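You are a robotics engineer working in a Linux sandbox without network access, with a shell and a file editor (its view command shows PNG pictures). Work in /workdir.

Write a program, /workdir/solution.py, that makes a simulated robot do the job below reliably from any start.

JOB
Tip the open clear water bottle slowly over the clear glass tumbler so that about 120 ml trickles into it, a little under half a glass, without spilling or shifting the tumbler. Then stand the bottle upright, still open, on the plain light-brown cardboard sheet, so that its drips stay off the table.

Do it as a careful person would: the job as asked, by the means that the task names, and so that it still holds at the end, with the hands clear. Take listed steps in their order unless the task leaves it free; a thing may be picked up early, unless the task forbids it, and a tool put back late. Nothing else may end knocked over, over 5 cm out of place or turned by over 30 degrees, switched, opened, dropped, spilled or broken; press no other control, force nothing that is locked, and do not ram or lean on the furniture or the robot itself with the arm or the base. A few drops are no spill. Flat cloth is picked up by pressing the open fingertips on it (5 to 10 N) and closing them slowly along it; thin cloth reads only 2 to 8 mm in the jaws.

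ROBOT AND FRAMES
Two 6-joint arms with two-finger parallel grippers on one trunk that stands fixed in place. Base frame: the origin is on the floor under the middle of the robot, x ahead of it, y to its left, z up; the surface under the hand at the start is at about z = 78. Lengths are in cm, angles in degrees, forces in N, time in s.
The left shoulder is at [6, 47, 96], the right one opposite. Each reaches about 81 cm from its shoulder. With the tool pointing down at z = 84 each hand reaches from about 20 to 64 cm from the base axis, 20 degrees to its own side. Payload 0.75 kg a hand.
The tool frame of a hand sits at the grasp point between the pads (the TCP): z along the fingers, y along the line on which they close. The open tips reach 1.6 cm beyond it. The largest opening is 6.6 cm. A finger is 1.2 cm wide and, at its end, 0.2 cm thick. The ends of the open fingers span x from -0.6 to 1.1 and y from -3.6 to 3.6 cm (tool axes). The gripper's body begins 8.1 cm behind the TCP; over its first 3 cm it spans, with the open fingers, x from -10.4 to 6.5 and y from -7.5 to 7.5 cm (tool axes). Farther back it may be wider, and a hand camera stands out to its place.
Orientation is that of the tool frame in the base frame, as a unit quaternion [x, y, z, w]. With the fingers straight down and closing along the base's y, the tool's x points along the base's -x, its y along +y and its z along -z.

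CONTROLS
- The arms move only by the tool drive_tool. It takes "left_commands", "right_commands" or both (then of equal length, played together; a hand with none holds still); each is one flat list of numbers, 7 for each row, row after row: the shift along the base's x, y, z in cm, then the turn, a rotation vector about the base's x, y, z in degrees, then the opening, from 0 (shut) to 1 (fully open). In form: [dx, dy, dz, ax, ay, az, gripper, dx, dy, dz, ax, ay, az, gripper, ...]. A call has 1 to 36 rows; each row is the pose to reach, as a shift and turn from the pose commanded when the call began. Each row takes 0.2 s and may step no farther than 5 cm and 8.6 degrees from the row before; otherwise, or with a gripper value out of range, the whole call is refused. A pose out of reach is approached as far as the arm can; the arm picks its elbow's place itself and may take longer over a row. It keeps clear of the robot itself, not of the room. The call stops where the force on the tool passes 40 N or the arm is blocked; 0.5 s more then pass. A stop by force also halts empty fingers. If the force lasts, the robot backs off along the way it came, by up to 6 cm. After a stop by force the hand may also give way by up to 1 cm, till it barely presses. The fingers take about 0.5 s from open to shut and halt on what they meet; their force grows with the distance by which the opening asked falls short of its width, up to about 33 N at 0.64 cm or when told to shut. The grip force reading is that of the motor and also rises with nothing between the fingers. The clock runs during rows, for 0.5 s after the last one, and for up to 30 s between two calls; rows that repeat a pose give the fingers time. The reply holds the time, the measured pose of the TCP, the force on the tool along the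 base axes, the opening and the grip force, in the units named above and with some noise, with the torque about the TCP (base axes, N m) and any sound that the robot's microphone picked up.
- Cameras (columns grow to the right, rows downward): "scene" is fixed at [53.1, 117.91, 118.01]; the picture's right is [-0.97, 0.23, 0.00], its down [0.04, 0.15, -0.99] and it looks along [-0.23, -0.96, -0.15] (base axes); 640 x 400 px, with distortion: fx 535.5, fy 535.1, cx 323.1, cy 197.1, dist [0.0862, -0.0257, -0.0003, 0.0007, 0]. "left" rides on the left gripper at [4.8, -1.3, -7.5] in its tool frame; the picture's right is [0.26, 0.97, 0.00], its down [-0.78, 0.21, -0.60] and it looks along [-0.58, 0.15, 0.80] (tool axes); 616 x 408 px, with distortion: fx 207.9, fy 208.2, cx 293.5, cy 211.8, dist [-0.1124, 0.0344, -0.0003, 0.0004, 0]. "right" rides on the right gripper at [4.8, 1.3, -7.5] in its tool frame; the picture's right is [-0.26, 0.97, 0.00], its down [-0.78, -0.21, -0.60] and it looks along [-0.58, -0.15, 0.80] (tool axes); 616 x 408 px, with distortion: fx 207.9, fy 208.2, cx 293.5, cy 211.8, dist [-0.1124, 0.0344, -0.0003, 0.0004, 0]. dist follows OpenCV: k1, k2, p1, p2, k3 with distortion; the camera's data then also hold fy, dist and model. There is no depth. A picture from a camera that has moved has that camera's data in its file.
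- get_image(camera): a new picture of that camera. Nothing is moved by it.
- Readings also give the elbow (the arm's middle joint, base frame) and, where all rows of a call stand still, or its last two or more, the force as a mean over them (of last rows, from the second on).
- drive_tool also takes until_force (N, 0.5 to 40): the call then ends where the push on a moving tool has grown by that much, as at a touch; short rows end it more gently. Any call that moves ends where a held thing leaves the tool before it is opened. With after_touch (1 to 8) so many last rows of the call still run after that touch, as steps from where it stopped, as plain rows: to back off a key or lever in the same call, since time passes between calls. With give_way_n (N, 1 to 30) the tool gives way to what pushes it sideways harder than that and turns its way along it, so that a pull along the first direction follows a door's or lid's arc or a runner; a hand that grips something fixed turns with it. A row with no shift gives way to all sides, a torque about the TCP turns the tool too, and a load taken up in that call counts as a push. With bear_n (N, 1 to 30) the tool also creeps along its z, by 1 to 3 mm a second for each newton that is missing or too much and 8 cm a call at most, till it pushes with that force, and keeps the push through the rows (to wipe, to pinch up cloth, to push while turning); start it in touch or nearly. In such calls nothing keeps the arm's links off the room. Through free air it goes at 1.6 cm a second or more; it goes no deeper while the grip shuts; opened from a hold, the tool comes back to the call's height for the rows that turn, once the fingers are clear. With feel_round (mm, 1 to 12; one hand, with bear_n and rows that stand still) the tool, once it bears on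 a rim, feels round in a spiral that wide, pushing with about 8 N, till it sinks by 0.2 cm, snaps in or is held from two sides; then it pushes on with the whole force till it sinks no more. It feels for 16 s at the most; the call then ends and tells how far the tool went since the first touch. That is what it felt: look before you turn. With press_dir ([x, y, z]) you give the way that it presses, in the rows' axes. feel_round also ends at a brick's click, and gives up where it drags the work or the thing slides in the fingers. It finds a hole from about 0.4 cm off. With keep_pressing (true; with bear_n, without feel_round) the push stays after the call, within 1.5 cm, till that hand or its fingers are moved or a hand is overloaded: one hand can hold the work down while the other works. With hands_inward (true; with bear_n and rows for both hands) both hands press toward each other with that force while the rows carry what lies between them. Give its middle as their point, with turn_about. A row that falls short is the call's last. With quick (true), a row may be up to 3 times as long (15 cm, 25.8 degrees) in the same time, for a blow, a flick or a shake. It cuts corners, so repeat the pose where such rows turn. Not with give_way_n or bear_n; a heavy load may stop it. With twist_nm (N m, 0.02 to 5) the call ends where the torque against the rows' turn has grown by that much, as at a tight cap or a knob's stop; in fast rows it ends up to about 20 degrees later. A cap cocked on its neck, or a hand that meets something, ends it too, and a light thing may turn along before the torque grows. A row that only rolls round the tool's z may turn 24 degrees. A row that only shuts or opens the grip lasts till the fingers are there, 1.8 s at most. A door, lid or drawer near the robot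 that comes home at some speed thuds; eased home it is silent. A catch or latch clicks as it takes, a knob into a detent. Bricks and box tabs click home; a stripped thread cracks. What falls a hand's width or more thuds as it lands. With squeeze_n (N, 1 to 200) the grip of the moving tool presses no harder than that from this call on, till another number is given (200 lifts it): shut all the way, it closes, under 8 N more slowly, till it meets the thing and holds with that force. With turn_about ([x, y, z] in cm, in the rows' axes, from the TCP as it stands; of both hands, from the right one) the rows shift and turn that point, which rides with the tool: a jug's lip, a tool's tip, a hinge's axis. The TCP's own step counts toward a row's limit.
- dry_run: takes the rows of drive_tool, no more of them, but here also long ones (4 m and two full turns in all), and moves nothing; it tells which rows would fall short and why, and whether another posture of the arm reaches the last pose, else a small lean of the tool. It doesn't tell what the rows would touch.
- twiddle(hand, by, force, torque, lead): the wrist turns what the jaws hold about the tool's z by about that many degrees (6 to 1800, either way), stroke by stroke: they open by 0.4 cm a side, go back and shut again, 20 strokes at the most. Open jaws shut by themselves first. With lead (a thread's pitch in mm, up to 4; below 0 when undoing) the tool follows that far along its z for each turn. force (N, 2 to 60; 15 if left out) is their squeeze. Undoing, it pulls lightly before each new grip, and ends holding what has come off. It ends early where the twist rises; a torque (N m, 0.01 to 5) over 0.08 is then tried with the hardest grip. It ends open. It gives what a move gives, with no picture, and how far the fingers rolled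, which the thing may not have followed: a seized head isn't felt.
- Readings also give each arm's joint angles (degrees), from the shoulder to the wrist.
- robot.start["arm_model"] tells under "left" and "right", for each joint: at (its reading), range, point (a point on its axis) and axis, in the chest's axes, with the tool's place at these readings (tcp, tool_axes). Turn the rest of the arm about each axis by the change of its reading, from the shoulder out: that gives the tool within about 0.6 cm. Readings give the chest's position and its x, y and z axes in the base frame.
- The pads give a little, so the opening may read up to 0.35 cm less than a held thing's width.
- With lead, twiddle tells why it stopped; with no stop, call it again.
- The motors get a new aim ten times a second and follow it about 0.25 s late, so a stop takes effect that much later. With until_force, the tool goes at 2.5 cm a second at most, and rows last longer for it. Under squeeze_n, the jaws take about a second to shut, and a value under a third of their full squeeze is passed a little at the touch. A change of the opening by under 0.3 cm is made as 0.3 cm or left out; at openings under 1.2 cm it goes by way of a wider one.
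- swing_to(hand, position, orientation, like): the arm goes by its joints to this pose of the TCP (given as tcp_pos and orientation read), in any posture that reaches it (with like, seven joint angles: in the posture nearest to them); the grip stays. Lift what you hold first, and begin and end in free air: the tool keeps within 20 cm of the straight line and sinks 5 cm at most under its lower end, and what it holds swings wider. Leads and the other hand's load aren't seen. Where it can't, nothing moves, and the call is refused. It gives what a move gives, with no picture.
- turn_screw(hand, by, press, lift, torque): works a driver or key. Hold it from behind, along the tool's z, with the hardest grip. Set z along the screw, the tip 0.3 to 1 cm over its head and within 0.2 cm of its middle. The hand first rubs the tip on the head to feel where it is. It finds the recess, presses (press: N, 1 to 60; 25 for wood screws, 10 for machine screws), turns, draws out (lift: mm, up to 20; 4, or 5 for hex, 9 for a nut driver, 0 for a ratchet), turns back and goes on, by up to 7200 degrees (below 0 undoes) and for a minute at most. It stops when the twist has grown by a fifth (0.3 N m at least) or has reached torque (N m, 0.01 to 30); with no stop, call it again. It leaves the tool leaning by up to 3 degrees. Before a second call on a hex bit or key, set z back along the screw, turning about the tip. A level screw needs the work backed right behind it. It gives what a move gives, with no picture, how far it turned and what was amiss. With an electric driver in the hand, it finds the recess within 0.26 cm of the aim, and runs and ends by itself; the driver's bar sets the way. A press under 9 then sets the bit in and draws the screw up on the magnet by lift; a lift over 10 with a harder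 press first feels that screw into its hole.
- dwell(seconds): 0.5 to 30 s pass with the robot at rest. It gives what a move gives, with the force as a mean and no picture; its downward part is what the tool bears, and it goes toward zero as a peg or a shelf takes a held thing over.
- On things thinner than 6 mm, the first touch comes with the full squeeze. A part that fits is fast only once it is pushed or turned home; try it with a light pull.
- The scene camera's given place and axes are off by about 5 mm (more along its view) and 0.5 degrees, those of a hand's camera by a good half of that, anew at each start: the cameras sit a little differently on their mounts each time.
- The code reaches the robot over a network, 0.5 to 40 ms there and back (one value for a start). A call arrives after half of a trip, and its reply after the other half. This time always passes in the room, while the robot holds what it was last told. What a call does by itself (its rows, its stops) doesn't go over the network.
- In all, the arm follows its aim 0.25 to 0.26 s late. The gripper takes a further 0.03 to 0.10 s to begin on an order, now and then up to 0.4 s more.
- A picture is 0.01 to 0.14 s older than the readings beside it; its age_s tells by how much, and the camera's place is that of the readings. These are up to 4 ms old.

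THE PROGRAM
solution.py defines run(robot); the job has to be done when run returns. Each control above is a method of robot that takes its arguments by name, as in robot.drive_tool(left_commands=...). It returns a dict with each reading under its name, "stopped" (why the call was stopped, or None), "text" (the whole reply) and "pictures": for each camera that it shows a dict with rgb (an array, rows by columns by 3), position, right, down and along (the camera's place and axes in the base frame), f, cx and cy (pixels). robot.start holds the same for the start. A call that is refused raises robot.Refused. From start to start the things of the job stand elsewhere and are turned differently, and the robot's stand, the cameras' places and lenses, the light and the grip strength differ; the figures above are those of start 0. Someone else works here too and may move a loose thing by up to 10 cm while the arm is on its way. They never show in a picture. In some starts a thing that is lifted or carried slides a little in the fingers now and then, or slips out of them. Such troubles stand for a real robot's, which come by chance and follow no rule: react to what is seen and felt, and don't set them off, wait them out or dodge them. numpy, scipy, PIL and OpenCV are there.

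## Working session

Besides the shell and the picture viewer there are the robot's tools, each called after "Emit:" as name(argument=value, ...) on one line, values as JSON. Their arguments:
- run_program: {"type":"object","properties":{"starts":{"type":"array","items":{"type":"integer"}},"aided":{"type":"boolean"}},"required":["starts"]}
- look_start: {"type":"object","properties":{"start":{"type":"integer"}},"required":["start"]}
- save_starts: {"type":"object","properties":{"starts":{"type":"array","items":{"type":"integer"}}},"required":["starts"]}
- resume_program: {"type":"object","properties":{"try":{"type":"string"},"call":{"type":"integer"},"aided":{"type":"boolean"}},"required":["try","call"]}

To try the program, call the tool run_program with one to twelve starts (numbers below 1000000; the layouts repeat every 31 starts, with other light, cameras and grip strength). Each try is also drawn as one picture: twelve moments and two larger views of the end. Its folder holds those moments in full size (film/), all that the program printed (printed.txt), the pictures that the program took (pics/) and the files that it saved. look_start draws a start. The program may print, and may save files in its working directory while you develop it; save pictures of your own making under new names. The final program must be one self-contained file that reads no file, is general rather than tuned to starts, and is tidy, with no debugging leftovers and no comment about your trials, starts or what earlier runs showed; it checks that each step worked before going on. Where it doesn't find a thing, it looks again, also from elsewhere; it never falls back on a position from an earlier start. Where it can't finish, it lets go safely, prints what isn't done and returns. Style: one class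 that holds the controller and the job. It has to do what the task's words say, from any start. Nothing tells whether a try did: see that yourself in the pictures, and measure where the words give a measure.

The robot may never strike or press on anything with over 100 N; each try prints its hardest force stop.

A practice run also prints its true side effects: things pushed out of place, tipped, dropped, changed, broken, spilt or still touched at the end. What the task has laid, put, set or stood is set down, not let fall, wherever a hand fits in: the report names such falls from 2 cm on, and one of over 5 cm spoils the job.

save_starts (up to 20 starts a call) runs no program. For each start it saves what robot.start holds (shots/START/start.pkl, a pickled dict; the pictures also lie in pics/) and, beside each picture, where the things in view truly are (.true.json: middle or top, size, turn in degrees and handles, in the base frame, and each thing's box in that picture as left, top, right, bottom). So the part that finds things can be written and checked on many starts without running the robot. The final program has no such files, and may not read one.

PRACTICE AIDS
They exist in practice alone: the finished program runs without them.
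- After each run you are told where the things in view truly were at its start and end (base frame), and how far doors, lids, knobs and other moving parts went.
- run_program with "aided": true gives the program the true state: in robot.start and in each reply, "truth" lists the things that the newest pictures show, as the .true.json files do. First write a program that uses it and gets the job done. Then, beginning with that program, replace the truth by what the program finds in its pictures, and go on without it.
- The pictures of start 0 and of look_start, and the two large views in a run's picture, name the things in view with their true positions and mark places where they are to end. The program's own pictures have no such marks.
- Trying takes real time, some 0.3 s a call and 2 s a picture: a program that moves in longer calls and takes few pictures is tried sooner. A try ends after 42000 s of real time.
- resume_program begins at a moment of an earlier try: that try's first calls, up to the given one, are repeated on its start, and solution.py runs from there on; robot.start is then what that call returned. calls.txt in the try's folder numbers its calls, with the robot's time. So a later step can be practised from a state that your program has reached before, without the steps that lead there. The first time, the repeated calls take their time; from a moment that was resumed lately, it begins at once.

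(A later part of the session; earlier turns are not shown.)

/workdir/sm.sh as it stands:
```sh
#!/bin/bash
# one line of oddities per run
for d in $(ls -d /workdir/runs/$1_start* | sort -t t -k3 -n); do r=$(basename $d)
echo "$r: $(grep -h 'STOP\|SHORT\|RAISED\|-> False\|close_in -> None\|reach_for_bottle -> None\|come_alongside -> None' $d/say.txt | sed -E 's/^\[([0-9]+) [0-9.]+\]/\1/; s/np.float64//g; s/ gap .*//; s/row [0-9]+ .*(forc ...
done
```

```bash
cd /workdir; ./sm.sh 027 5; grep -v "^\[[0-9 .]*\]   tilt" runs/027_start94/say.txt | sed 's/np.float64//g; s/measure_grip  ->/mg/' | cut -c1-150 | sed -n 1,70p
```

```text
027_start93: 38 glimpse tumbler False left;
027_start94: 41 glimpse tumbler False left;78 aim RAISED Setback the bottle has slid in the f;78 pour RAISED Setback the bottle has slid in the ;114 STOP left stopped in blocked;116 STOP left stopped in force;
027_start95: 
027_start98: 54 glimpse tumbler False left;
027_start101: 48 glimpse tumbler False left;
027_start102: 47 glimpse tumbler False left;
027_start103: 
027_start104: 
027_start105: 
027_start109: 48 glimpse tumbler False left;
027_start110: 
027_start116: 
[7 6.2] survey  -> None None b[-0.56  0.48] t[-0.87  0.33] s[-0.25  0.25]
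[16 20.6] reach_for_bottle  -> -27.446104273276262 left
[29 29.4] close_in  -> ok left TRUE [50.2, -1.0, 88.6] 0
[30 31.0] set_fingers  -> None left
[31 31.0] mg True left gap 5.59 grip [-0.1  0.   0.2] [-0.  0.  0.] mid [50.8 -0.9 88.8] tilt 0.0 q 0.34 TRUE [50.3, -1.1, 88.7] 0
[36 35.5] mg True left gap 5.59 grip [-0.1  0.   0.2] [ 0. -1. -0.] mid [50.6 -0.6 90. ] tilt 0.6 q 0.35 TRUE [50.1, -0.8, 89.9] 1
[39 38.2] mg True left gap 5.59 grip [-0.1  0.   0.2] [ 0. -1. -0.] mid [50.6 -0.5 93.2] tilt 0.0 q 0.36 TRUE [50.1, -0.8, 93.0] 0
[39 38.2] lift  -> None left gap 5.59 grip [-0.1  0.   0.2] [ 0. -1. -0.] mid [50.6 -0.5 93.2] tilt 0.0
[39 38.2] take_bottle  -> None left
[41 41.6] glimpse ['tumbler'] -> False left
[45 46.1] mg True left gap 5.54 grip [-0.1  0.   0.2] [ 0. -1. -0.] mid [ 54.4   1.1 101.9] tilt 0.9 q 0.36 TRUE [53.8, 0.7, 101.8] 1
[48 47.8] mg True left gap 5.54 grip [-0.1  0.1  0.2] [-0. -1.  0.] mid [ 58.3   3.4 102.7] tilt 1.2 q 0.36 TRUE [57.8, 3.0, 102.6] 1
[52 50.6] mg True left gap 5.54 grip [-0.   0.1  0.2] [-0. -1.  0.] mid [ 61.8   7.9 101. ] tilt 0.0 q 0.37 TRUE [61.3, 7.7, 100.9] 0
[56 53.2] mg True left gap 5.52 grip [0.1 0.1 0.2] [-0. -3.  0.] mid [ 65.1  12.9 100.4] tilt 1.0 q 0.39 TRUE [64.6, 12.8, 100.2] 2
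[60 55.9] mg True left gap 5.52 grip [0.3 0.1 0.2] [-0. -4.  0.] mid [ 63.1  18.5 101.2] tilt 0.7 q 0.42 TRUE [62.7, 18.3, 101.2] 1
[64 58.5] mg True left gap 5.52 grip [0.3 0.1 0.2] [-0. -4.  0.] mid [ 60.5  24.2 101.3] tilt 0.0 q 0.41 TRUE [60.0, 24.0, 101.4] 1
[65 58.5] carry  -> True left
[72 66.4] come_alongside  -> ok left gap 5.5 grip [0.3 0.1 0.2] [-0. -4.  0.] mid [60.3 24.5 93. ] tilt 0.0 match [0.22 0.43 0.47 0.5  0.65]
[78 74.6] mg True left gap 5.52 grip [1.6 0.1 0.6] [ -0. -12.   0.] mid [61.1 23.9 90.4] tilt 59.9 q 0.51 TRUE [60.7, 23.7, 90.5] 59
[78 74.6] aim RAISED Setback the bottle has slid in the fingers
[78 74.6] pour RAISED Setback the bottle has slid in the fingers
[86 84.5] mg True left gap 5.5 grip [2.  0.1 0.9] [ -0. -17.   0.] mid [57.1 25.8 93.2] tilt 4.7 q 0.46 TRUE [56.7, 25.5, 93.3] 4
[90 87.0] mg True left gap 5.5 grip [2.  0.1 0.9] [ -0. -17.   0.] mid [51.4 29.6 93.6] tilt 0.0 q 0.46 TRUE [50.9, 29.3, 93.8] 0
[93 88.5] mg True left gap 5.5 grip [2.  0.1 0.9] [ -0. -17.   0.] mid [47.4 28.  93.7] tilt 0.8 q 0.45 TRUE [47.0, 27.7, 93.8] 1
[97 91.2] mg True left gap 5.5 grip [2.  0.1 0.9] [ -0. -17.   0.] mid [40.7 24.6 93.4] tilt 0.0 q 0.45 TRUE [40.2, 24.3, 93.4] 0
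[100 92.6] mg True left gap 5.5 grip [2.  0.1 0.9] [ -0. -17.   0.] mid [39.1 20.4 94. ] tilt 1.5 q 0.44 TRUE [38.6, 20.2, 94.1] 1
[104 95.4] mg True left gap 5.5 grip [2.  0.1 0.9] [ -0. -17.   0.] mid [37.6 13.2 93.2] tilt 0.3 q 0.45 TRUE [37.1, 12.9, 93.2] 0
[108 97.9] mg True left gap 5.5 grip [2.  0.1 0.9] [ -0. -17.   0.] mid [42.   8.8 93.1] tilt 0.0 q 0.44 TRUE [41.5, 8.5, 93.1] 0
[112 100.9] mg True left gap 4.99 grip [2.  0.1 1. ] [ -0. -17.   0.] mid [47.1  4.7 92.7] tilt 0.0 q 0.35 TRUE [46.5, 4.3, 92.8] 0
[114 102.7] STOP ['left'] stopped in row 4 (right hand): the arm was blocked (hand on the other arm); the commanded pose is now the measured one
[116 105.3] STOP ['left'] stopped in row 3 (left hand): the force on the tool passed its limit at 40 N (the readings are from after the stop) (hand on
[120 109.7] SHORT {'left': (1.4)} ['move', 'carry']
[121 109.7] mg True left gap 4.82 grip [2.9 0.1 1.8] [ -0. -44.   0.] mid [51.3  0.4 91.3] tilt 33.5 q 0.29 TRUE [51.0, -0.1, 92.6] 1
[122 109.7] carry RAISED Setback the arm does not reach far enough with the bottle
[123 111.6] STOP ['left'] stopped in row 3 (left hand): the force on the tool passed its limit at 40 N (the readings are from after the stop) (hand on
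[126 115.3] STOP ['left'] stopped in row 3 (left hand): the force on the tool passed its limit at 40 N (the readings are from after the stop) (hand on
[130 118.6] SHORT {'left': (1.1)} ['move', 'set_down']
[149 133.2] set_fingers  -> None left
[157 141.9] back_off  -> None left
[157 141.9] set_down  -> None left
[157 141.9] put_away  -> None left
[186 175.1] survey RAISED Failure the bottle was not found
[186 175.1] put_away  -> None left
[187 178.0] withdraw  -> None left
```

View /workdir/runs/027_start94/film.png

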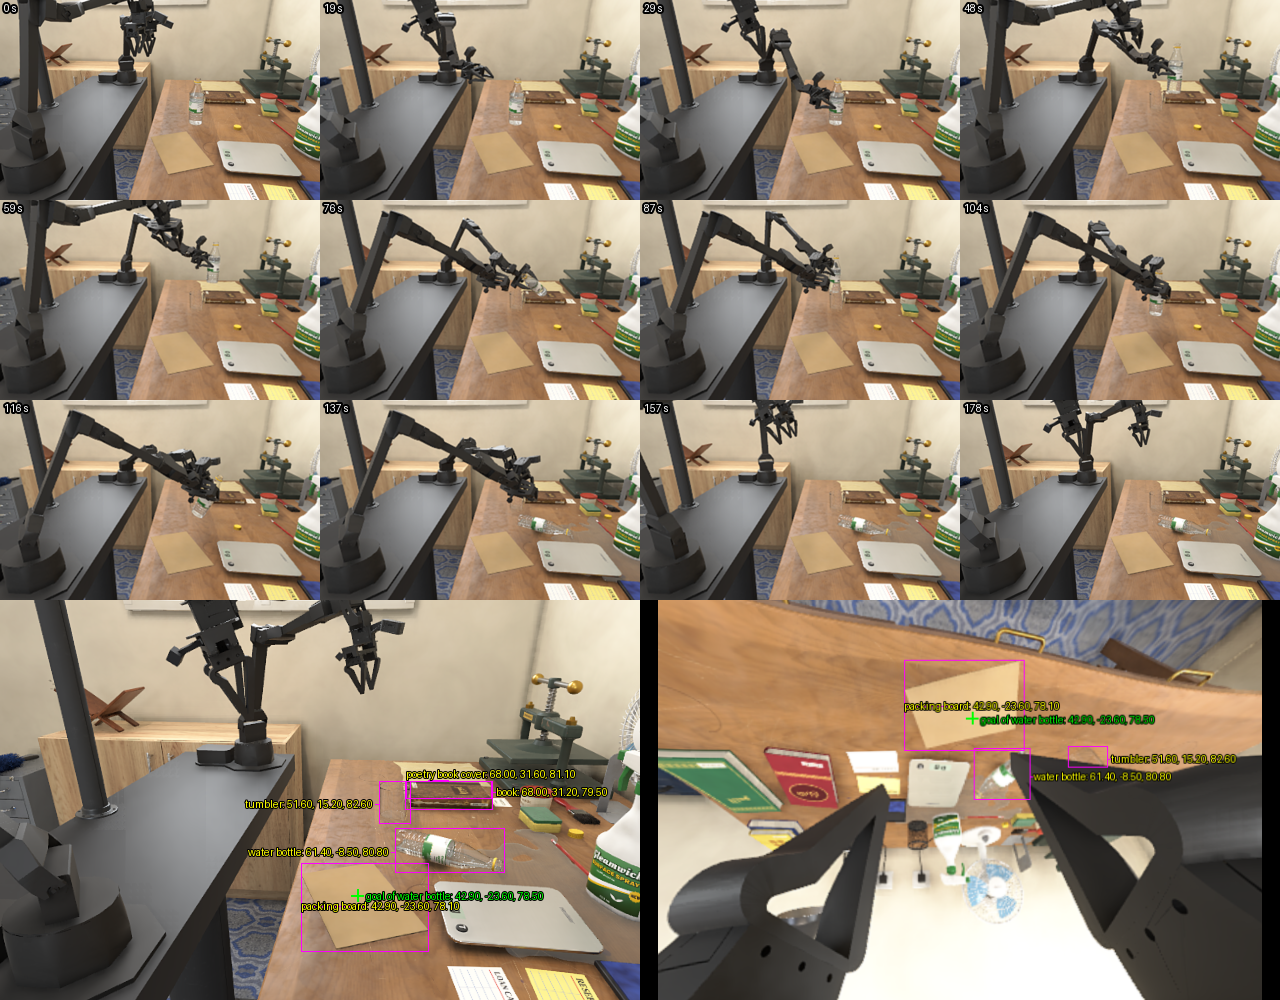

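```bash
cd /workdir; cat t42.py; python3 t42.py 027 | cut -c1-200;  python3 t42.py 024 | cut -c1-200; python3 t42.py 025 | cut -c1-200
```

```text
import re,glob,sys
for p in sys.argv[1:]:
  for f in sorted(glob.glob(f'/workdir/runs/{p}_start*/say.txt')):
    out=[];last=None
    for l in open(f):
        m=re.match(r'\[(\d+) ([\d.]+)\] measure_grip +-> (\w+) \w+ gap ([\d.]+) grip \[(.*?)\] \[(.*?)\]',l)
        if 'trickle ' in l: out.append('POUR')
        if 'close_in' in l: out.append('TAKE'); last=None
        if 'RAISED' in l and out[-1]!='RAISED': out.append('RAISED')
        if m:
            g=[float(x) for x in m.group(5).split()]; s=float(m.group(6).split()[1])
            if last is None or abs(s-last[1])>2.5 or abs(g[0]-last[0])>.35: out.append(f"{float(m.group(2)):.0f}s:{m.group(4)}/{g[0]},{g[2]}/{s:.0f}"); last=(g[0],s)
    print(f.split('/')[3],' '.join(out))
027_start101 TAKE 40s:5.6/-0.2,0.3/-0 44s:5.63/1.6,0.8/-1 87s:5.51/2.1,0.8/-4 POUR 175s:5.48/2.5,1.0/-5
027_start102 TAKE 31s:5.67/-0.1,0.3/0 POUR 176s:5.59/0.2,0.1/-3
027_start103 TAKE 39s:5.66/-0.2,0.3/1 65s:5.7/-0.1,0.2/-2 POUR
027_start104 TAKE 52s:5.78/-0.1,0.3/0 POUR 134s:5.64/0.1,0.1/-4
027_start105 TAKE 53s:5.64/-0.1,0.3/0 POUR
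027_start109 TAKE 42s:5.67/0.0,0.3/0 POUR
027_start110 TAKE 33s:5.64/-0.2,0.1/0 POUR
027_start116 TAKE 42s:5.62/-0.1,0.1/-0 91s:5.64/0.5,0.3/-4 POUR 147s:5.62/0.8,0.5/-8 169s:5.62/1.3,0.7/-10
027_start93 TAKE 30s:5.57/-0.2,0.2/-0 46s:5.42/0.4,-0.2/-1 POUR 139s:5.39/0.8,-0.2/-0 142s:5.39/1.3,-0.1/-0 157s:5.39/2.5,0.1/-0
027_start94 TAKE 31s:5.59/-0.1,0.2/0 53s:5.52/0.1,0.2/-3 75s:5.52/1.6,0.6/-12 RAISED 84s:5.5/2.0,0.9/-17 110s:4.82/2.9,1.8/-44 RAISED
027_start95 TAKE 33s:5.68/-0.2,0.4/-0 POUR
027_start98 TAKE 41s:5.64/-0.3,0.1/0 88s:5.64/-0.2,-0.1/-3 POUR 165s:5.61/-0.1,-0.1/-6
024_start11 TAKE 51s:5.59/-0.0,0.2/-0 POUR 115s:5.55/0.4,0.3/-3 158s:5.59/0.6,0.5/-6 POUR 217s:5.55/1.0,0.6/-8
024_start26 TAKE 32s:5.61/-0.2,0.2/0 POUR
024_start27 TAKE 48s:5.57/-0.0,0.1/-0 52s:5.57/1.8,0.7/-1 POUR
024_start28 TAKE 41s:5.68/-0.3,0.2/1 45s:5.67/-0.3,0.1/-2 48s:5.62/3.0,0.9/-2 RAISED TAKE 116s:5.62/-0.2,0.1/0 129s:5.5/0.1,-0.2/-3 POUR
024_start29 TAKE 29s:5.6/-0.1,0.2/-0 48s:5.47/0.2,-0.0/-4 POUR 120s:5.41/0.9,-0.2/-6 143s:5.41/1.8,-0.0/-6
024_start30 TAKE 31s:5.74/-0.2,0.4/-0 POUR
024_start33 TAKE 34s:5.64/-0.1,0.2/0 POUR
024_start35 TAKE 32s:5.63/-0.1,0.1/0 36s:5.66/2.2,0.8/-1 40s:5.6/2.8,0.8/-2 45s:5.63/3.5,0.9/-3 RAISED TAKE 154s:5.6/-0.1,0.1/0 159s:5.6/3.4,0.9/-4 RAISED TAKE 216s:5.63/0.1,0.2/0 239s:5.6/0.5,0.3/-6 
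024_start47 TAKE 41s:5.67/-0.0,0.2/0 POUR
024_start50 TAKE 32s:5.59/-0.2,0.1/0 36s:5.57/1.3,0.3/-1 POUR 125s:5.4/1.8,-0.1/-4 157s:5.32/2.4,-0.3/-7
024_start55 TAKE 29s:5.53/-0.2,0.5/-0 POUR
024_start56 TAKE 41s:5.53/0.2,0.1/1 46s:5.53/2.4,0.9/0 POUR 126s:5.46/3.0,1.2/-4 147s:5.46/3.5,1.3/-4 151s:5.46/4.2,1.5/-5
025_start62 TAKE 32s:5.6/-0.0,0.3/-0 74s:5.63/0.5,0.4/-7 RAISED 100s:5.6/0.9,0.9/-29 RAISED
025_start65 TAKE 41s:5.7/-0.0,0.2/-0 POUR 120s:5.64/-0.0,0.2/-3Traceback (most recent call last):
  File "/workdir/t42.py", line 9, in <module>
    if 'RAISED' in l and out[-1]!='RAISED': out.append('RAISED')
                         ~~~^^^^
IndexError: list index out of range
```

```bash
cd /workdir; cat t43.py; python3 t43.py 027_start94:64 027_start94:78 027_start94:108 027_start94:121
```

```text
from vis import *
import sys
ims=[]
for a in sys.argv[1:]:
    name,i=a.split(':'); i=int(i); r=Run(name); sh=r.shot(i); d=r.log[i]; g=SimpleNamespace(foot=d['grip'][0],axis=d['grip'][1]); gap=d['last'][sh.hand+'_finger_gap']
    f=fit_grip(sh,g,gap); u=f or g; o=bottle_outline(sh,sh.tcp+sh.tool@u.foot,sh.tool@u.axis,(gap/2+3.2)/2)
    print(a,gap,f and round(f.quality,2),u.foot+9.5*u.axis,np.degrees(np.cross(usual_grip().axis,u.axis)),rate_outline(sh,o))
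    ims.append(draw(sh,o,.8,txt=a))
grid(ims,2)
027_start94:64 5.52 0.41 [0.3  0.09 0.22] [-0.03 -4.41  0.12] (array([0.6 , 0.43, 0.55, 0.58, 0.29], dtype=float32), array([1.  , 0.87, 0.38, 0.38, 1.  ]))
027_start94:78 5.52 0.51 [1.59 0.12 0.63] [ -0.07 -12.26   0.34] (array([0.61, 0.7 , 0.59, 0.51, 0.48], dtype=float32), array([1.  , 0.57, 0.71, 0.67, 1.  ]))
027_start94:108 5.5 0.44 [2.03 0.09 0.91] [ -0.04 -16.67   0.17] (array([0.62, 0.7 , 0.58, 0.51, 0.35], dtype=float32), array([1.  , 0.47, 0.83, 0.79, 1.  ]))
027_start94:121 4.82 0.29 [2.87 0.07 1.85] [ -0.04 -44.33   0.19] (array([0.56, 0.37, 0.39, 0.38, 0.  ]), array([1., 1., 1., 1., 0.]))
```

View /workdir/view/a.png

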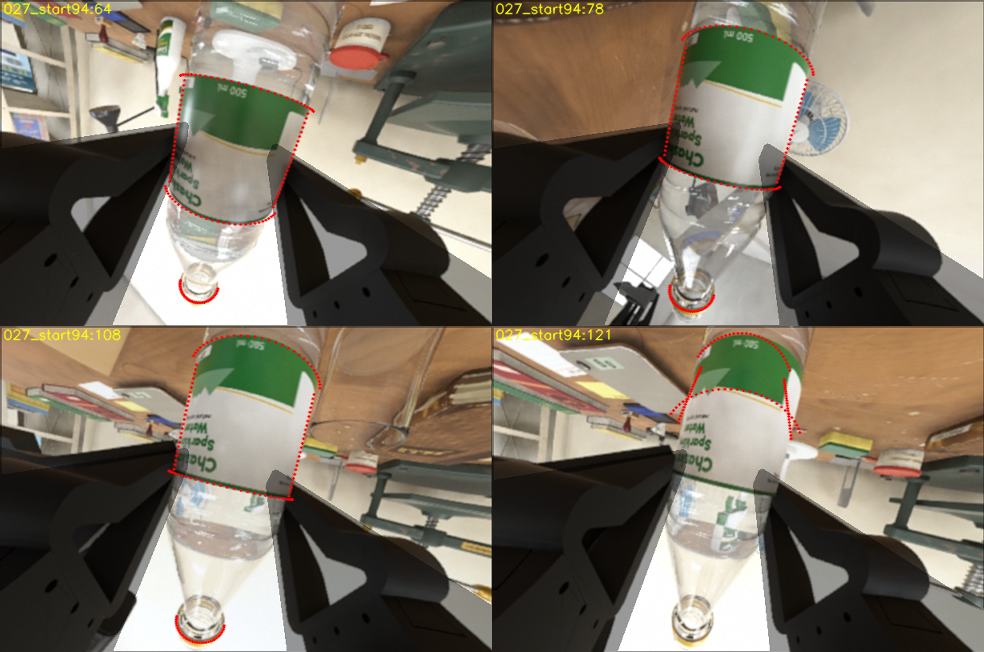

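```bash
cd /workdir && wc -l src/*.py && cat src/a_head.py && cat src/e_job.py
```

```text
  138 src/a_head.py
  228 src/b_vision.py
  337 src/c_find.py
  224 src/d_plan.py
  659 src/e_job.py
 1586 total
"""Pour about 120 ml from the water bottle into the tumbler, then stand the bottle on the cardboard.

One hand takes the bottle from the side and tips it by rolling its wrist. The other hand's camera
watches the bottle's mouth and the water level. Lengths are in cm, angles in degrees, volumes in ml.
"""
from contextlib import suppress
from types import SimpleNamespace

import cv2
import numpy as np
from scipy import ndimage
from scipy.spatial.transform import Rotation

UP = np.array([0.0, 0.0, 1.0])
CIRCLE = np.array([[np.cos(a), np.sin(a), 0.0] for a in np.radians(np.arange(0, 360, 45))])
TABLE = 78.0
SIDES = {"left": 1, "right": -1}

# The bottle, from its foot up.
BOTTLE_RADIUS, BOTTLE_HEIGHT = 3.2, 21.3
LABEL_LOW, LABEL_HIGH = 6.25, 11.3
RING_RADIUS, RING_HEIGHT = 1.5, 19.95
MOUTH_RADIUS = 1.2

# The tumbler; its inside is a cone.
RIM_RADIUS, RIM_HEIGHT = 3.85, 9.2
FLOOR_RADIUS, FLOOR_HEIGHT = 3.34, 1.2
BASE_RADIUS, WALL_RADIUS, WALL_FLARE = 3.37, 3.5, 0.057
INNER_RIM_RADIUS = 3.7

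# The sheet. Tints are the logarithms of green and of blue over red; the sheet's is given over the wood's.
SHEET_HALF, SHEET_THICKNESS = np.array([11.5, 7.9]), 0.2
WOOD_TINT, SHEET_TINT = np.array([-0.31, -0.68]), np.array([0.14, 0.21])

TOPS = {"bottle": BOTTLE_HEIGHT, "tumbler": RIM_HEIGHT, "sheet": SHEET_THICKNESS}

# The arms.
UPPER_ARM, FOREARM, WRIST_TO_TCP, ELBOW_OFFSET = 30.6, 30.0, 20.0, 11.3
# Outline of a finger as its camera sees it: tool x, distance out from the pad, tool z.
FINGER = np.array([[-0.77, 0.0, -2.0], [-0.06, 0.0, 1.6], [0.91, 0.0, 1.6], [1.35, 1.37, -1.0]])
# The hand as balls: tool x, y, z and radius.
HAND = np.array([[0, 3.6, 0, 1], [0, -3.6, 0, 1], [0, 5, -5, 2], [0, -5, -5, 2], [0, 6, -9.5, 2],
                 [0, -6, -9.5, 2], [5.1, 1.5, -7.5, 1.6], [5.1, -1.5, -7.5, 1.6], [-8, 0, -9.5, 3],
                 [0, 0, -14, 4], [0, 0, -20, 4.5]])
BEAM_FRONT, BEAM_TOP = 18.0, 83.3  # the beam that carries the arms

# The way of doing the job.
AMOUNT, LEEWAY = 120.0, 14.0
GRIP_HEIGHT, GRIP_PITCH, SQUEEZE = 9.5, 12.0, 20.0
GRIP_AHEAD = 0.1  # of the bottle's axis from the TCP; held deeper, it creeps into the hand
LOST_GAP = 4.3  # the fingers come closer than this only without the bottle's body between them
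STAND_OFF, SLOPE = 14.0, 0.3  # from this far the hand goes in to the bottle, and this steeply down
LIFTING_SPAN = 49.0  # with the wrist much farther out than this, the shoulder cannot lift the full bottle
BEARING = 11.0  # N: the downward reading at which the hand takes over most of the bottle's weight
CARRY_HEIGHT, CLEAR_HEIGHT = 4.5, 12.5  # of the bottle's foot: as a rule, and while the tumbler is out of sight
RELAY = 18.0  # the planning cost of leaving the bottle for the other arm
HIGH = 113.0  # the hand clears everything on the table at this height
READY_TILT, POUR_TILT, MAX_TILT = 60.0, 82.0, 92.0
LIP_BEFORE_MIDDLE, LIP_OVER_RIM = 0.8, 3.6  # at POUR_TILT
BLIND_TILT = 5.5  # the most to tip on while water runs and its level doesn't show
GAUGE_FACTOR = 1.04  # the level shows a little lower than it is
TRICKLE, STOPPING_TIME = 6.0, 0.3  # ml a second; how long the stream runs on when it is to stop

# Where to search, and the poses to search from: x, y to the hand's own side, z, yaw, pitch.
AREA = np.array([16.0, -48.0]), np.array([70.0, 40.0])
SURVEYS = [[(26, 17, 113, 0, 88), (29, 17, 117, -14, 62)],
           [(24, 28, 113, -35, 92), (38, 12, 116, 0, 80), (36, 24, 115, -40, 60)],
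           [(22, 12, 115, 20, 85), (30, 12, 116, 15, 55), (44, 20, 113, -20, 75)]]
LOOKOUTS = [(0, 20), (40, 14), (-40, 14), (0, 30), (0, 10)]  # for one thing: swerve and distance
PARKED = (27, 34, 115, -25, 70)

# The estimate: each arm's joint offsets, then x and y of each thing.
SLOTS = {"left": slice(0, 7), "right": slice(7, 14),
         "bottle": slice(14, 16), "tumbler": slice(16, 18), "sheet": slice(18, 20)}
JOINT_ERRORS = np.array([0.9, 1.0, 0.0, 1.2, 2.8, 2.0, 2.4])


class Failure(Exception):
    """A step of the job cannot be finished."""


class Setback(Failure):
    """The bottle has to be taken anew, after a search for it and for the thing that is missing."""

    def __init__(self, reason, missing="bottle"):
        super().__init__(reason)
        self.missing = missing


# ---------------------------------------------------------------- geometry

def unit(v):
    return v / np.linalg.norm(v, axis=-1, keepdims=True)


def heading(angle):
    """The level unit vector with this azimuth."""
    return np.array([np.cos(np.radians(angle)), np.sin(np.radians(angle)), 0.0])


def azimuth(v):
    return np.degrees(np.arctan2(v[1], v[0]))


def at_height(point, z):
    return np.array([point[0], point[1], z])


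def apart(a, b):
    """Distance of two points as seen from above."""
    return np.hypot(a[0] - b[0], a[1] - b[1])


def turn(vector):
    return Rotation.from_rotvec(vector, degrees=True).as_matrix()


def turn_between(start, end):
    return Rotation.from_matrix(end @ start.T).as_rotvec(degrees=True)


def tilt(axis):
    return np.degrees(np.arccos(np.clip(axis[2], -1, 1)))


def tool_frame(yaw, pitch):
    """Tool axes for fingers that point along yaw and dip by pitch, with the camera below them."""
    along = heading(yaw) * np.cos(np.radians(pitch)) - UP * np.sin(np.radians(pitch))
    across = heading(yaw + 90)
    return np.stack([np.cross(across, along), across, along], axis=1)


def spokes(axis, toward, angles):
    """Unit vectors square to the axis, at these angles from the side that faces `toward`."""
    front = unit(toward - axis * (toward @ axis))
    angles = np.radians(angles)[:, None]
    return np.cos(angles) * front + np.sin(angles) * np.cross(axis, front)



# ---------------------------------------------------------------- the robot and its job

class Pourer:
    """Drives both arms, keeps an estimate of where things are, and does the job step by step."""

    def __init__(self, robot):
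        self.robot, self.reading = robot, robot.start
        self.models = robot.start["arm_model"]
        self.chest = np.array(robot.start["chest position"])
        self.shoulders = {hand: self.chest + self.models[hand]["point"][1] for hand in SIDES}
        self.opening = {hand: 1.0 for hand in SIDES}
        self.mounts = {hand: find_mount(robot.start["pictures"][hand], *self.raw_pose(hand), self.gap(hand))
                       for hand in SIDES}
        self.state = np.zeros(20)
        self.cover = np.diag(np.r_[JOINT_ERRORS, JOINT_ERRORS, np.full(6, 30.0)] ** 2)
        self.sheet_yaw = 0.0
        self.hand = self.watcher = None  # the hand that pours, and the one that looks on
        self.tried = {hand: [] for hand in SIDES}  # directions from which the bottle could not be taken
        self.grip = None  # the held bottle's foot and axis in the tool's frame
        self.stand = None  # the spot from which it was lifted, and the hand's direction there
        self.level = FLOOR_HEIGHT  # of the water in the tumbler
        self.brink = 72.0  # from this tilt on the water is soon to come

    # ------------------------------------------------------------ readings and the estimate

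    def raw_pose(self, hand):
        return (np.array(self.reading[hand + "_tcp_pos"]),
                Rotation.from_quat(self.reading[hand + "_orientation"]).as_matrix())

    def gap(self, hand):
        return self.reading[hand + "_finger_gap"]

    def joints(self, hand):
        axes, points = joint_lines(self.models[hand], self.reading[hand + "_joint angles"])
        return axes, points + self.chest

    def corrected(self, hand, position, rotation):
        """A pose as the motors give it, set right by the estimated joint offsets."""
        axes, points = self.joints(hand)
        offsets = self.state[SLOTS[hand]]
        return (position + np.radians(offsets) @ np.cross(axes, position - points),
                turn(offsets @ axes) @ rotation)

    def pose(self, hand):
        return self.corrected(hand, *self.raw_pose(hand))

    def place(self, name):
        return at_height(self.state[SLOTS[name]], TABLE)

    def look(self, hand):
        picture = self.robot.get_image(camera=hand)["pictures"][hand]
        mount = self.mounts[hand]
        tool = camera_axes(picture).T @ mount.axes
        pose = self.corrected(hand, picture["position"] - tool @ mount.given, tool)
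        shot = make_shot(picture, mount, *pose, self.gap(hand))
        shot.hand, shot.joints, shot.state = hand, self.joints(hand), self.state.copy()
        shot.level, shot.sheet_yaw = self.level, self.sheet_yaw
        return shot

    def sway(self, hand, joints, point):
        """How a point that is reckoned from this hand moves with each entry of the estimate."""
        slopes = np.zeros((3, len(self.state)))
        slopes[:, SLOTS[hand]] = np.radians(np.cross(joints[0], point - joints[1])).T
        return slopes

    def update(self, slopes, wanted):
        """A Kalman step toward slopes @ state = wanted, in units of the noise, unless that is unlikely."""
        surprise = wanted - slopes @ self.state
        spread = np.linalg.inv(slopes @ self.cover @ slopes.T + np.eye(len(wanted)))
        if surprise @ spread @ surprise > 30:
            return False
        gain = self.cover @ slopes.T @ spread
        self.state = self.state + gain @ surprise
        self.cover = self.cover - gain @ slopes @ self.cover
        return True

    def loosen(self, name, amount):
        self.cover[SLOTS[name], SLOTS[name]] += np.diag(np.ones_like(self.state[SLOTS[name]]) * amount ** 2)

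    def learn(self, shot, name, fit):
        """Take in one sighting of a thing that stands on the table, also if it has been moved.
        A faint sighting counts for little."""
        trust = min(fit.quality / 0.3, 1.0) ** 2
        weights = trust * sight_weights(fit.point - shot.position, fit.depth_noise)
        leaning = np.zeros((2, len(self.state)))
        leaning[:, SLOTS[shot.hand]] = np.cross(shot.joints[0], fit.axis).T[:2]
        slopes = np.vstack([weights @ self.sway(shot.hand, shot.joints, fit.point), leaning * trust / 2])
        wanted = slopes @ shot.state + np.r_[weights @ ((TABLE + fit.height) * UP - fit.point),
                                             -np.degrees(fit.axis[:2]) * trust / 2]
        slopes[:3, SLOTS[name]] = -weights[:, :2]
        self.loosen(shot.hand, 0.06 * JOINT_ERRORS)
        if not self.update(slopes, wanted):
            cover = self.cover.copy()
            self.loosen(name, 20.0)
            if not self.update(slopes, wanted):
                self.cover = cover
                return False
        if name == "sheet":
            self.sheet_yaw = fit.yaw
        return True

    def spot(self, shot, name):
        """Look for a thing at and round its last place, and take in where it is now."""
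        fit = find_near(shot, name, self.place(name))
        return fit is not None and self.learn(shot, name, fit)

    def held_bottle(self):
        position, rotation = self.pose(self.hand)
        return position + rotation @ self.grip.foot, rotation @ self.grip.axis

    # ------------------------------------------------------------ moving

    def send(self, rows, **options):
        commands = {hand + "_commands": np.c_[steps, np.full(len(steps), self.opening[hand])].ravel().tolist()
                    for hand, steps in rows.items()}
        self.reading = self.robot.drive_tool(**commands, **options)
        if self.grip is not None and self.gap(self.hand) < LOST_GAP:
            raise Setback("the bottle has left the fingers")
        return self.reading["stopped"]

    def drive(self, paths):
        """Play a row of poses for each hand, as steps from where that hand is measured to be."""
        now = {hand: self.pose(hand) for hand in paths}
        return self.send({hand: [np.r_[p - now[hand][0], turn_between(now[hand][1], r)] for p, r in path]
                          for hand, path in paths.items()})

    def way_to(self, hand, goal):
        """How far the hand is from a pose; 2.5 degrees count as a centimetre."""
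        position, rotation = self.pose(hand)
        return max(np.linalg.norm(goal[0] - position), np.linalg.norm(turn_between(rotation, goal[1])) / 2.5)

    def move(self, goals, step=3.0, leg=12, within=1.0):
        """Go straight to a pose for each hand, by `step` a row and `leg` rows a call."""
        stops = tries = 0
        rest = max(self.way_to(*item) for item in goals.items())
        while rest > within and tries < 4:
            rows = int(np.ceil(rest / step))
            shares = np.r_[np.arange(1, rows + 1) / rows, 1][:leg + 1 if rows <= leg else leg]
            stopped = self.drive({hand: between(self.pose(hand), goal, shares) for hand, goal in goals.items()})
            stops += bool(stopped)
            if stops > 4:
                raise Setback("an arm was stopped")
            before, rest = rest, max(self.way_to(*item) for item in goals.items())
            tries = 0 if stopped else tries + (rows <= leg or rest > before - step)
        return rest <= within

    def rise(self, hand):
        """Go straight up; a hand held level keeps its wrist bent by ceasing to dip."""
        position, rotation = self.pose(hand)
        if self.posture(hand) < 0:
            rotation = tool_frame(azimuth(rotation[:, 2]), -5)
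        if position[2] < HIGH - 3:
            self.move({hand: (at_height(position, HIGH), rotation)}, within=2.5)

    def swing(self, hand, position, rotation):
        """Change between the postures with the wrist bent down and up, high over the table."""
        angles = arm_joints(self.shoulders[hand], position, rotation)[0]
        like = np.insert(angles, 2, 0.0) * [-SIDES[hand], 1, 1, 1, -SIDES[hand], 1, -SIDES[hand]]
        self.reading = self.robot.swing_to(hand=hand, position=position.tolist(), like=like.tolist(),
                                           orientation=Rotation.from_matrix(rotation).as_quat().tolist())
        self.loosen(hand, 0.3 * JOINT_ERRORS)

    def posture(self, hand):
        """1 with the wrist bent down, -1 with it bent up, 0 with the elbow or the forearm turned over."""
        elbow, roll, bend = self.reading[hand + "_joint angles"][3:6]
        return np.sign(bend) * (elbow > ELBOW_OFFSET + 3 and abs(roll) < 120)

    def go_over(self, hand, position, rotation, bend=1):
        """Bring the empty hand to this pose's place, high over the table."""
        self.rise(hand)
        position = at_height(position, max(position[2], HIGH))
        if self.posture(hand) != bend:
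            outward = azimuth(position - self.shoulders[hand])
            spot = at_height(self.shoulders[hand] + 42 * heading(outward), HIGH)
            self.swing(hand, spot, tool_frame(outward, 60 if bend > 0 else 0))
        self.move({hand: (position, rotation)}, within=2.0)

    def roll(self, angle, rows):
< truncated lines 326-487 >
... for d in (1.0, 2.0, 3.5) if d < distance] + [distance]:
            self.move({self.hand: (behind(start, way, done), rotation)}, 1.0, 4, 0.5 if done < 4 else 1.5)

    def measure_grip(self):
        """See how the bottle lies in the fingers now. False if it can't be made out."""
        fit = fit_grip(self.look(self.hand), self.grip, self.gap(self.hand))
        self.grip = fit or self.grip
        return fit is not None

    def check_grip(self):
        if not self.measure_grip():
            raise Setback("the bottle does not show in the fingers")

    def require_good_grip(self):
        if not grip_is_good(self.grip):
            raise Setback("the bottle has slid in the fingers")

    def upright(self, yaw):
        """Tool axes that point along yaw and hold the bottle upright."""
        rotation = tool_frame(yaw, GRIP_PITCH)
        return turn(np.degrees(np.cross(rotation @ self.grip.axis, UP))) @ rotation

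    def holding_at(self, foot, yaw):
        rotation = self.upright(yaw)
        return foot - rotation @ self.grip.foot, rotation

    def holding_yaw(self):
        return azimuth(self.pose(self.hand)[1][:, 2])

    def lift(self):
        """Lift the bottle off the table. One that is too far out is first drawn nearer, barely touching."""
        start, rotation = self.pose(self.hand)
        shift = plan_slide(self.shoulders[self.hand], start, rotation, self.grip, self.place("tumbler"))
        self.take_up_slack()
        for _ in range(12 if shift.any() else 0):
            position = self.pose(self.hand)[0]
            rest = at_height(start + shift - position, 0)
            if rest @ unit(shift) < 0.7 or not grip_is_good(self.grip):
                break
            lighten = np.clip((BEARING - self.bearing()) / 6, -0.3, 0.8)
            self.nudge((position + 1.5 * unit(rest) + lighten * UP, rotation), 3)
            self.check_grip()
        self.stand = self.held_bottle()[0], azimuth(rotation[:, 2])
        for height in (2.0, CARRY_HEIGHT):
            self.require_good_grip()
            self.move({self.hand: self.holding_at(at_height(self.stand[0], TABLE + height), self.stand[1])}, 1.0, 3)
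            self.check_grip()
        if self.held_bottle()[0][2] < TABLE + CARRY_HEIGHT / 2:
            raise Setback("the bottle could not be lifted")

    def take_bottle(self):
        self.hand, self.watcher = sorted(SIDES, key=self.effort)
        yaw = self.reach_for_bottle()
        grip = self.close_in(yaw)
        if grip is None:
            self.tried[self.hand].append(yaw)
            ahead = (self.place("bottle") - self.pose(self.hand)[0]) @ heading(yaw)
            self.back_off(max(9.0 - ahead, 1.0))
            raise Setback("the fingers could not be brought round the bottle")
        self.set_fingers(0.0)
        self.grip, self.stand = grip, None
        self.check_grip()
        self.lift()

    def hold_at_height(self, height):
        foot = at_height(self.held_bottle()[0], TABLE + height)
        self.move({self.hand: self.holding_at(foot, self.holding_yaw())}, 1.0, 4)

    def carry(self, foot, yaw, places, height=CARRY_HEIGHT):
        """Carry the upright bottle till its foot hangs over a spot. False if a thing moves meanwhile."""
        self.hold_at_height(height)
        hand, goal = self.hand, self.holding_at(at_height(foot, TABLE + height), yaw)
        stops = plan_carry(self.shoulders[hand], self.pose(hand), goal, self.grip, self.place("tumbler"))
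        legs = [(position + rotation @ self.grip.foot, azimuth(rotation[:, 2]))
                for position, rotation in waypoints(stops, 8.0)]
        for leg in legs:
            self.move({hand: self.holding_at(*leg)}, 1.2, 4, 1.0 if leg is legs[-1] else 2.0)
            self.check_grip()
            if self.moved(places):
                return False
        if apart(self.held_bottle()[0], foot) > 2.5:
            raise Setback("the arm does not reach far enough with the bottle")
        return True

    # ------------------------------------------------------------ pouring
    # The estimate rests from the moment that `scene` is made: all is then measured in the watcher's pictures.

    def tipped(self):
        return tilt(self.held_bottle()[1])

    def pouring_pose(self, yaw, angle, rim):
        upright, sense = self.upright(yaw), -SIDES[self.hand]
        return pour_position(upright, self.grip, sense, rim), rolled(upright, self.grip, sense, angle)

    def come_alongside(self, attempt):
        """Bring the upright bottle beside the tumbler and the watcher opposite it. Gives what that sees."""
        height = CARRY_HEIGHT if self.glimpse("tumbler") else CLEAR_HEIGHT
        places = self.places("tumbler")
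        rim = places["tumbler"] + RIM_HEIGHT * UP
        _, yaw = plan_pour(self.shoulders[self.hand], self.grip, -SIDES[self.hand], places["tumbler"])
        position, rotation = self.pouring_pose(yaw, POUR_TILT, rim)
        if not self.carry(position + self.upright(yaw) @ self.grip.foot, yaw, places, height):
            return None
        points = places["tumbler"] + np.vstack([3.5 * CIRCLE, 4 * CIRCLE + RIM_HEIGHT * UP, 2.5 * CIRCLE + 17 * UP])
        self.watch(points, rim, 20.0, 19.0, azimuth(-rotation @ self.grip.axis) + (0, 0, 40, -40)[attempt % 4])
        if not self.spot(self.look(self.watcher), "tumbler"):
            self.locate("tumbler")
            return None
        if self.elsewhere(places):
            return None
        self.require_good_grip()
        self.hold_at_height(CARRY_HEIGHT)
        tumbler = confirm_tumbler(self.look(self.watcher), self.place("tumbler"), 0.5)
        return tumbler and SimpleNamespace(tumbler=tumbler, yaw=yaw, offset=np.zeros(3), level=self.level, view=None)

    def sight_mouth(self, shot, scene, finder=fit_ring):
        """Follow the ring at the bottle's neck: how far it is, across the view, from its reckoned place."""
        foot, axis = self.held_bottle()
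        expected = foot + RING_HEIGHT * axis + scene.offset
        centre, match = finder(shot, expected, axis)
        if match > 0.15:
            ray = unit(centre - shot.position)
            seen = centre - foot - RING_HEIGHT * axis
            scene.offset = seen - ray * (ray @ seen)
        return match > 0.15

    def lip_is_safe(self, scene):
        lip = lip_of(*self.held_bottle()) + scene.offset - scene.tumbler.point
        return np.hypot(*lip[:2]) < 2.3 + 0.06 * max(POUR_TILT - 7 - self.tipped(), 0) and lip[2] > 1.5

    def aim(self, scene):
        """Tip the bottle to just short of pouring, with its mouth over the tumbler."""
        def pose(angle):
            return self.pouring_pose(scene.yaw, angle, scene.tumbler.point - scene.offset)

        self.move({self.hand: (self.pose(self.hand)[0], pose(READY_TILT - 15)[1])}, 1.2, 6)
        for _ in range(4):
            self.move({self.hand: pose(READY_TILT)}, 0.8, 6, 0.4)
            self.measure_grip()
            self.require_good_grip()
            shot = self.look(self.watcher)
            if not self.sight_mouth(shot, scene, seek_ring) or not still_there(shot, scene.tumbler):
                return False
            if self.way_to(self.hand, pose(READY_TILT)) < 0.6:
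                break
        return self.lip_is_safe(scene)

    def gauge(self, shot, scene, rise=1.5):
        """Read the water's level, which can only have risen by so much. False if it doesn't show."""
        levels = np.arange(max(self.level - 0.4, scene.level + 0.1), self.level + rise, 0.05)
        level, share = water_level(wall_view(shot, scene.tumbler), scene.view, np.r_[scene.level, levels])
        if share > 0.2:
            self.level = level
        return share > 0.2

    def poured(self):
        return volume_at(self.level) * GAUGE_FACTOR

    def trickle(self, scene):
        """Tip the bottle on little by little, and back when enough has run out. False if it is cut short."""
        history, dry, flowing, enough, last_seen = [], None, False, False, 0.0
        while self.tipped() < MAX_TILT and not enough:
            shot = self.look(self.watcher)
            self.sight_mouth(shot, scene)
            if not self.lip_is_safe(scene) or not still_there(shot, scene.tumbler):
                break
            if scene.view is None:
                scene.view = wall_view(shot, scene.tumbler)
            shows, grey = self.gauge(shot, scene), floor_greyness(shot, scene.tumbler)
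            history.append((self.reading["time_s"], self.poured()))
            volume, rate = trend(history[-5:])
            enough = volume + STOPPING_TIME * rate >= AMOUNT
            if dry is None or self.tipped() < self.brink:
                dry = grey
            if shows or not flowing:
                last_seen = self.tipped()
            flowing = flowing or grey > dry + 0.03 or volume > history[0][1] + 6
            if self.tipped() > last_seen + BLIND_TILT:
                break
            if not flowing:
                self.roll(1.5 if self.tipped() < self.brink else 0.6, 1)
            elif not enough:
                wanted = np.clip((AMOUNT - volume) / 5, TRICKLE / 2, TRICKLE)
                self.roll(np.clip(0.1 * wanted - 0.06 * rate, 0, 0.5) if shows else 0.3, 1)
        reached = self.tipped()
        self.roll(-12, 3)
        self.roll(READY_TILT - self.tipped(), 6)
        self.reading = self.robot.dwell(seconds=2.0)
        shot = self.look(self.watcher)
        gauged = scene.view is not None and still_there(shot, scene.tumbler) and self.gauge(shot, scene, 3.0)
        self.brink = max(self.brink, reached - 4)
        return gauged and enough

    def right_bottle(self):
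        """Bring the tipped bottle upright, at carrying height."""
        upright = self.upright(self.holding_yaw())
        position = at_height(self.pose(self.hand)[0], TABLE + CARRY_HEIGHT - (upright @ self.grip.foot)[2])
        position += plan_slide(self.shoulders[self.hand], position, upright, self.grip, self.place("tumbler"))
        if self.tipped() > READY_TILT - 15:
            self.move({self.hand: (position, rolled(upright, self.grip, -SIDES[self.hand], READY_TILT - 15))}, 1.0, 3)
        self.move({self.hand: (position, upright)}, 1.5, 6)

    def filled(self):
        return self.poured() >= AMOUNT - LEEWAY

    def pour(self):
        for attempt in range(6):
            scene = self.come_alongside(attempt)
            if scene is None:
                continue
            while not self.filled() and self.aim(scene) and self.trickle(scene):
                pass
            self.right_bottle()
            self.check_grip()
            if self.filled():
                return
        raise Failure("the water could not be poured")

    # ------------------------------------------------------------ setting the bottle down

    def set_down(self, foot, yaw):
        """Lower the bottle till the table carries it, let go and draw back."""
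        with suppress(Setback):
            self.move({self.hand: self.holding_at(at_height(foot, TABLE + 2.0), yaw)}, 0.8, 3, 0.5)
        stalls = 0
        for _ in range(20):
            height = self.held_bottle()[0][2]
            stopped = self.nudge(self.holding_at(at_height(foot, height - 0.5), yaw), 2)
            sunk = height - self.held_bottle()[0][2]
            stalls = stalls + 1 if sunk < 0.12 and height < TABLE + 1.5 else 0
            if stalls == 3 or stopped or height < TABLE - 2.0:
                break
        self.let_go()

    def let_go(self):
        self.state[SLOTS["bottle"]] = self.held_bottle()[0][:2]
        self.loosen("bottle", 2.0)
        self.grip = None
        self.set_fingers(1.0)
        self.back_off(9.0)

    def stand_bottle(self):
        """Set the bottle on the sheet. Where the hand hides that, the bottle is taken aside for a look."""
        aside = self.held_bottle()[0], self.holding_yaw()
        self.glimpse("sheet")
        for attempt in range(5):
            places = self.places("sheet")
            _, foot, yaw = plan_place(self.shoulders[self.hand], places["sheet"], self.sheet_yaw, self.place("tumbler"))
            if not self.carry(foot, yaw, places):
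                continue
            if not self.seek("sheet", LOOKOUTS[:3]) and attempt < 2:
                self.carry(*aside, {})
                self.locate("sheet")
            elif not self.elsewhere(places):
                return self.set_down(foot, yaw)
        raise Setback("the bottle could not be brought to the sheet")

    def on_sheet(self):
        self.spot(self.look(self.watcher), "sheet")
        offset = (self.place("bottle") - self.place("sheet")) @ turn(self.sheet_yaw * UP)[:, :2]
        return (np.abs(offset) < SHEET_HALF - BOTTLE_RADIUS + 0.3).all()

    # ------------------------------------------------------------ the whole job

    def put_away(self):
        """If the bottle is still in the hand, stand it where it stood, or else where it is."""
        if self.grip is not None and self.gap(self.hand) > LOST_GAP:
            with suppress(Failure):
                if self.tipped() > 20:
                    self.right_bottle()
                if self.stand and apart(self.stand[0], self.held_bottle()[0]) > 2.5:
                    self.carry(*self.stand, {})
            with suppress(Setback):
                self.set_down(self.held_bottle()[0], self.holding_yaw())
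        if self.grip is not None:
            with suppress(Setback):
                self.let_go()

    def withdraw(self):
        if self.hand is not None:
            self.go_over(self.watcher, *self.side_pose(self.watcher, *PARKED))
            self.rise(self.hand)

    def do_job(self):
        self.survey(["bottle", "tumbler", "sheet"])
        for _ in range(8):
            try:
                self.take_bottle()
                if not self.filled():
                    self.pour()
                    if self.effort(self.hand) > self.effort(self.watcher) + RELAY:
                        raise Setback("the other arm has to take the bottle to the sheet")
                self.stand_bottle()
                self.locate("bottle")
            except Setback as setback:
                print(f"Starting anew: {setback}.")
                self.put_away()
                self.survey(["bottle", setback.missing])
            if self.filled() and self.on_sheet():
                return
        raise Failure("too many setbacks")

    def run(self):
        try:
            self.do_job()
            print(f"Poured about {self.poured():.0f} ml; the bottle stands on the sheet.")
        except (Failure, self.robot.Refused) as trouble:
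            print(f"Not done: {trouble}. About {self.poured():.0f} ml are in the tumbler, "
                  "and the bottle is not known to stand on the sheet.")
        try:
            self.put_away()
            self.withdraw()
        except (Failure, self.robot.Refused) as trouble:
            print(f"The hands could not be drawn back: {trouble}")


def run(robot):
    Pourer(robot).run()
```

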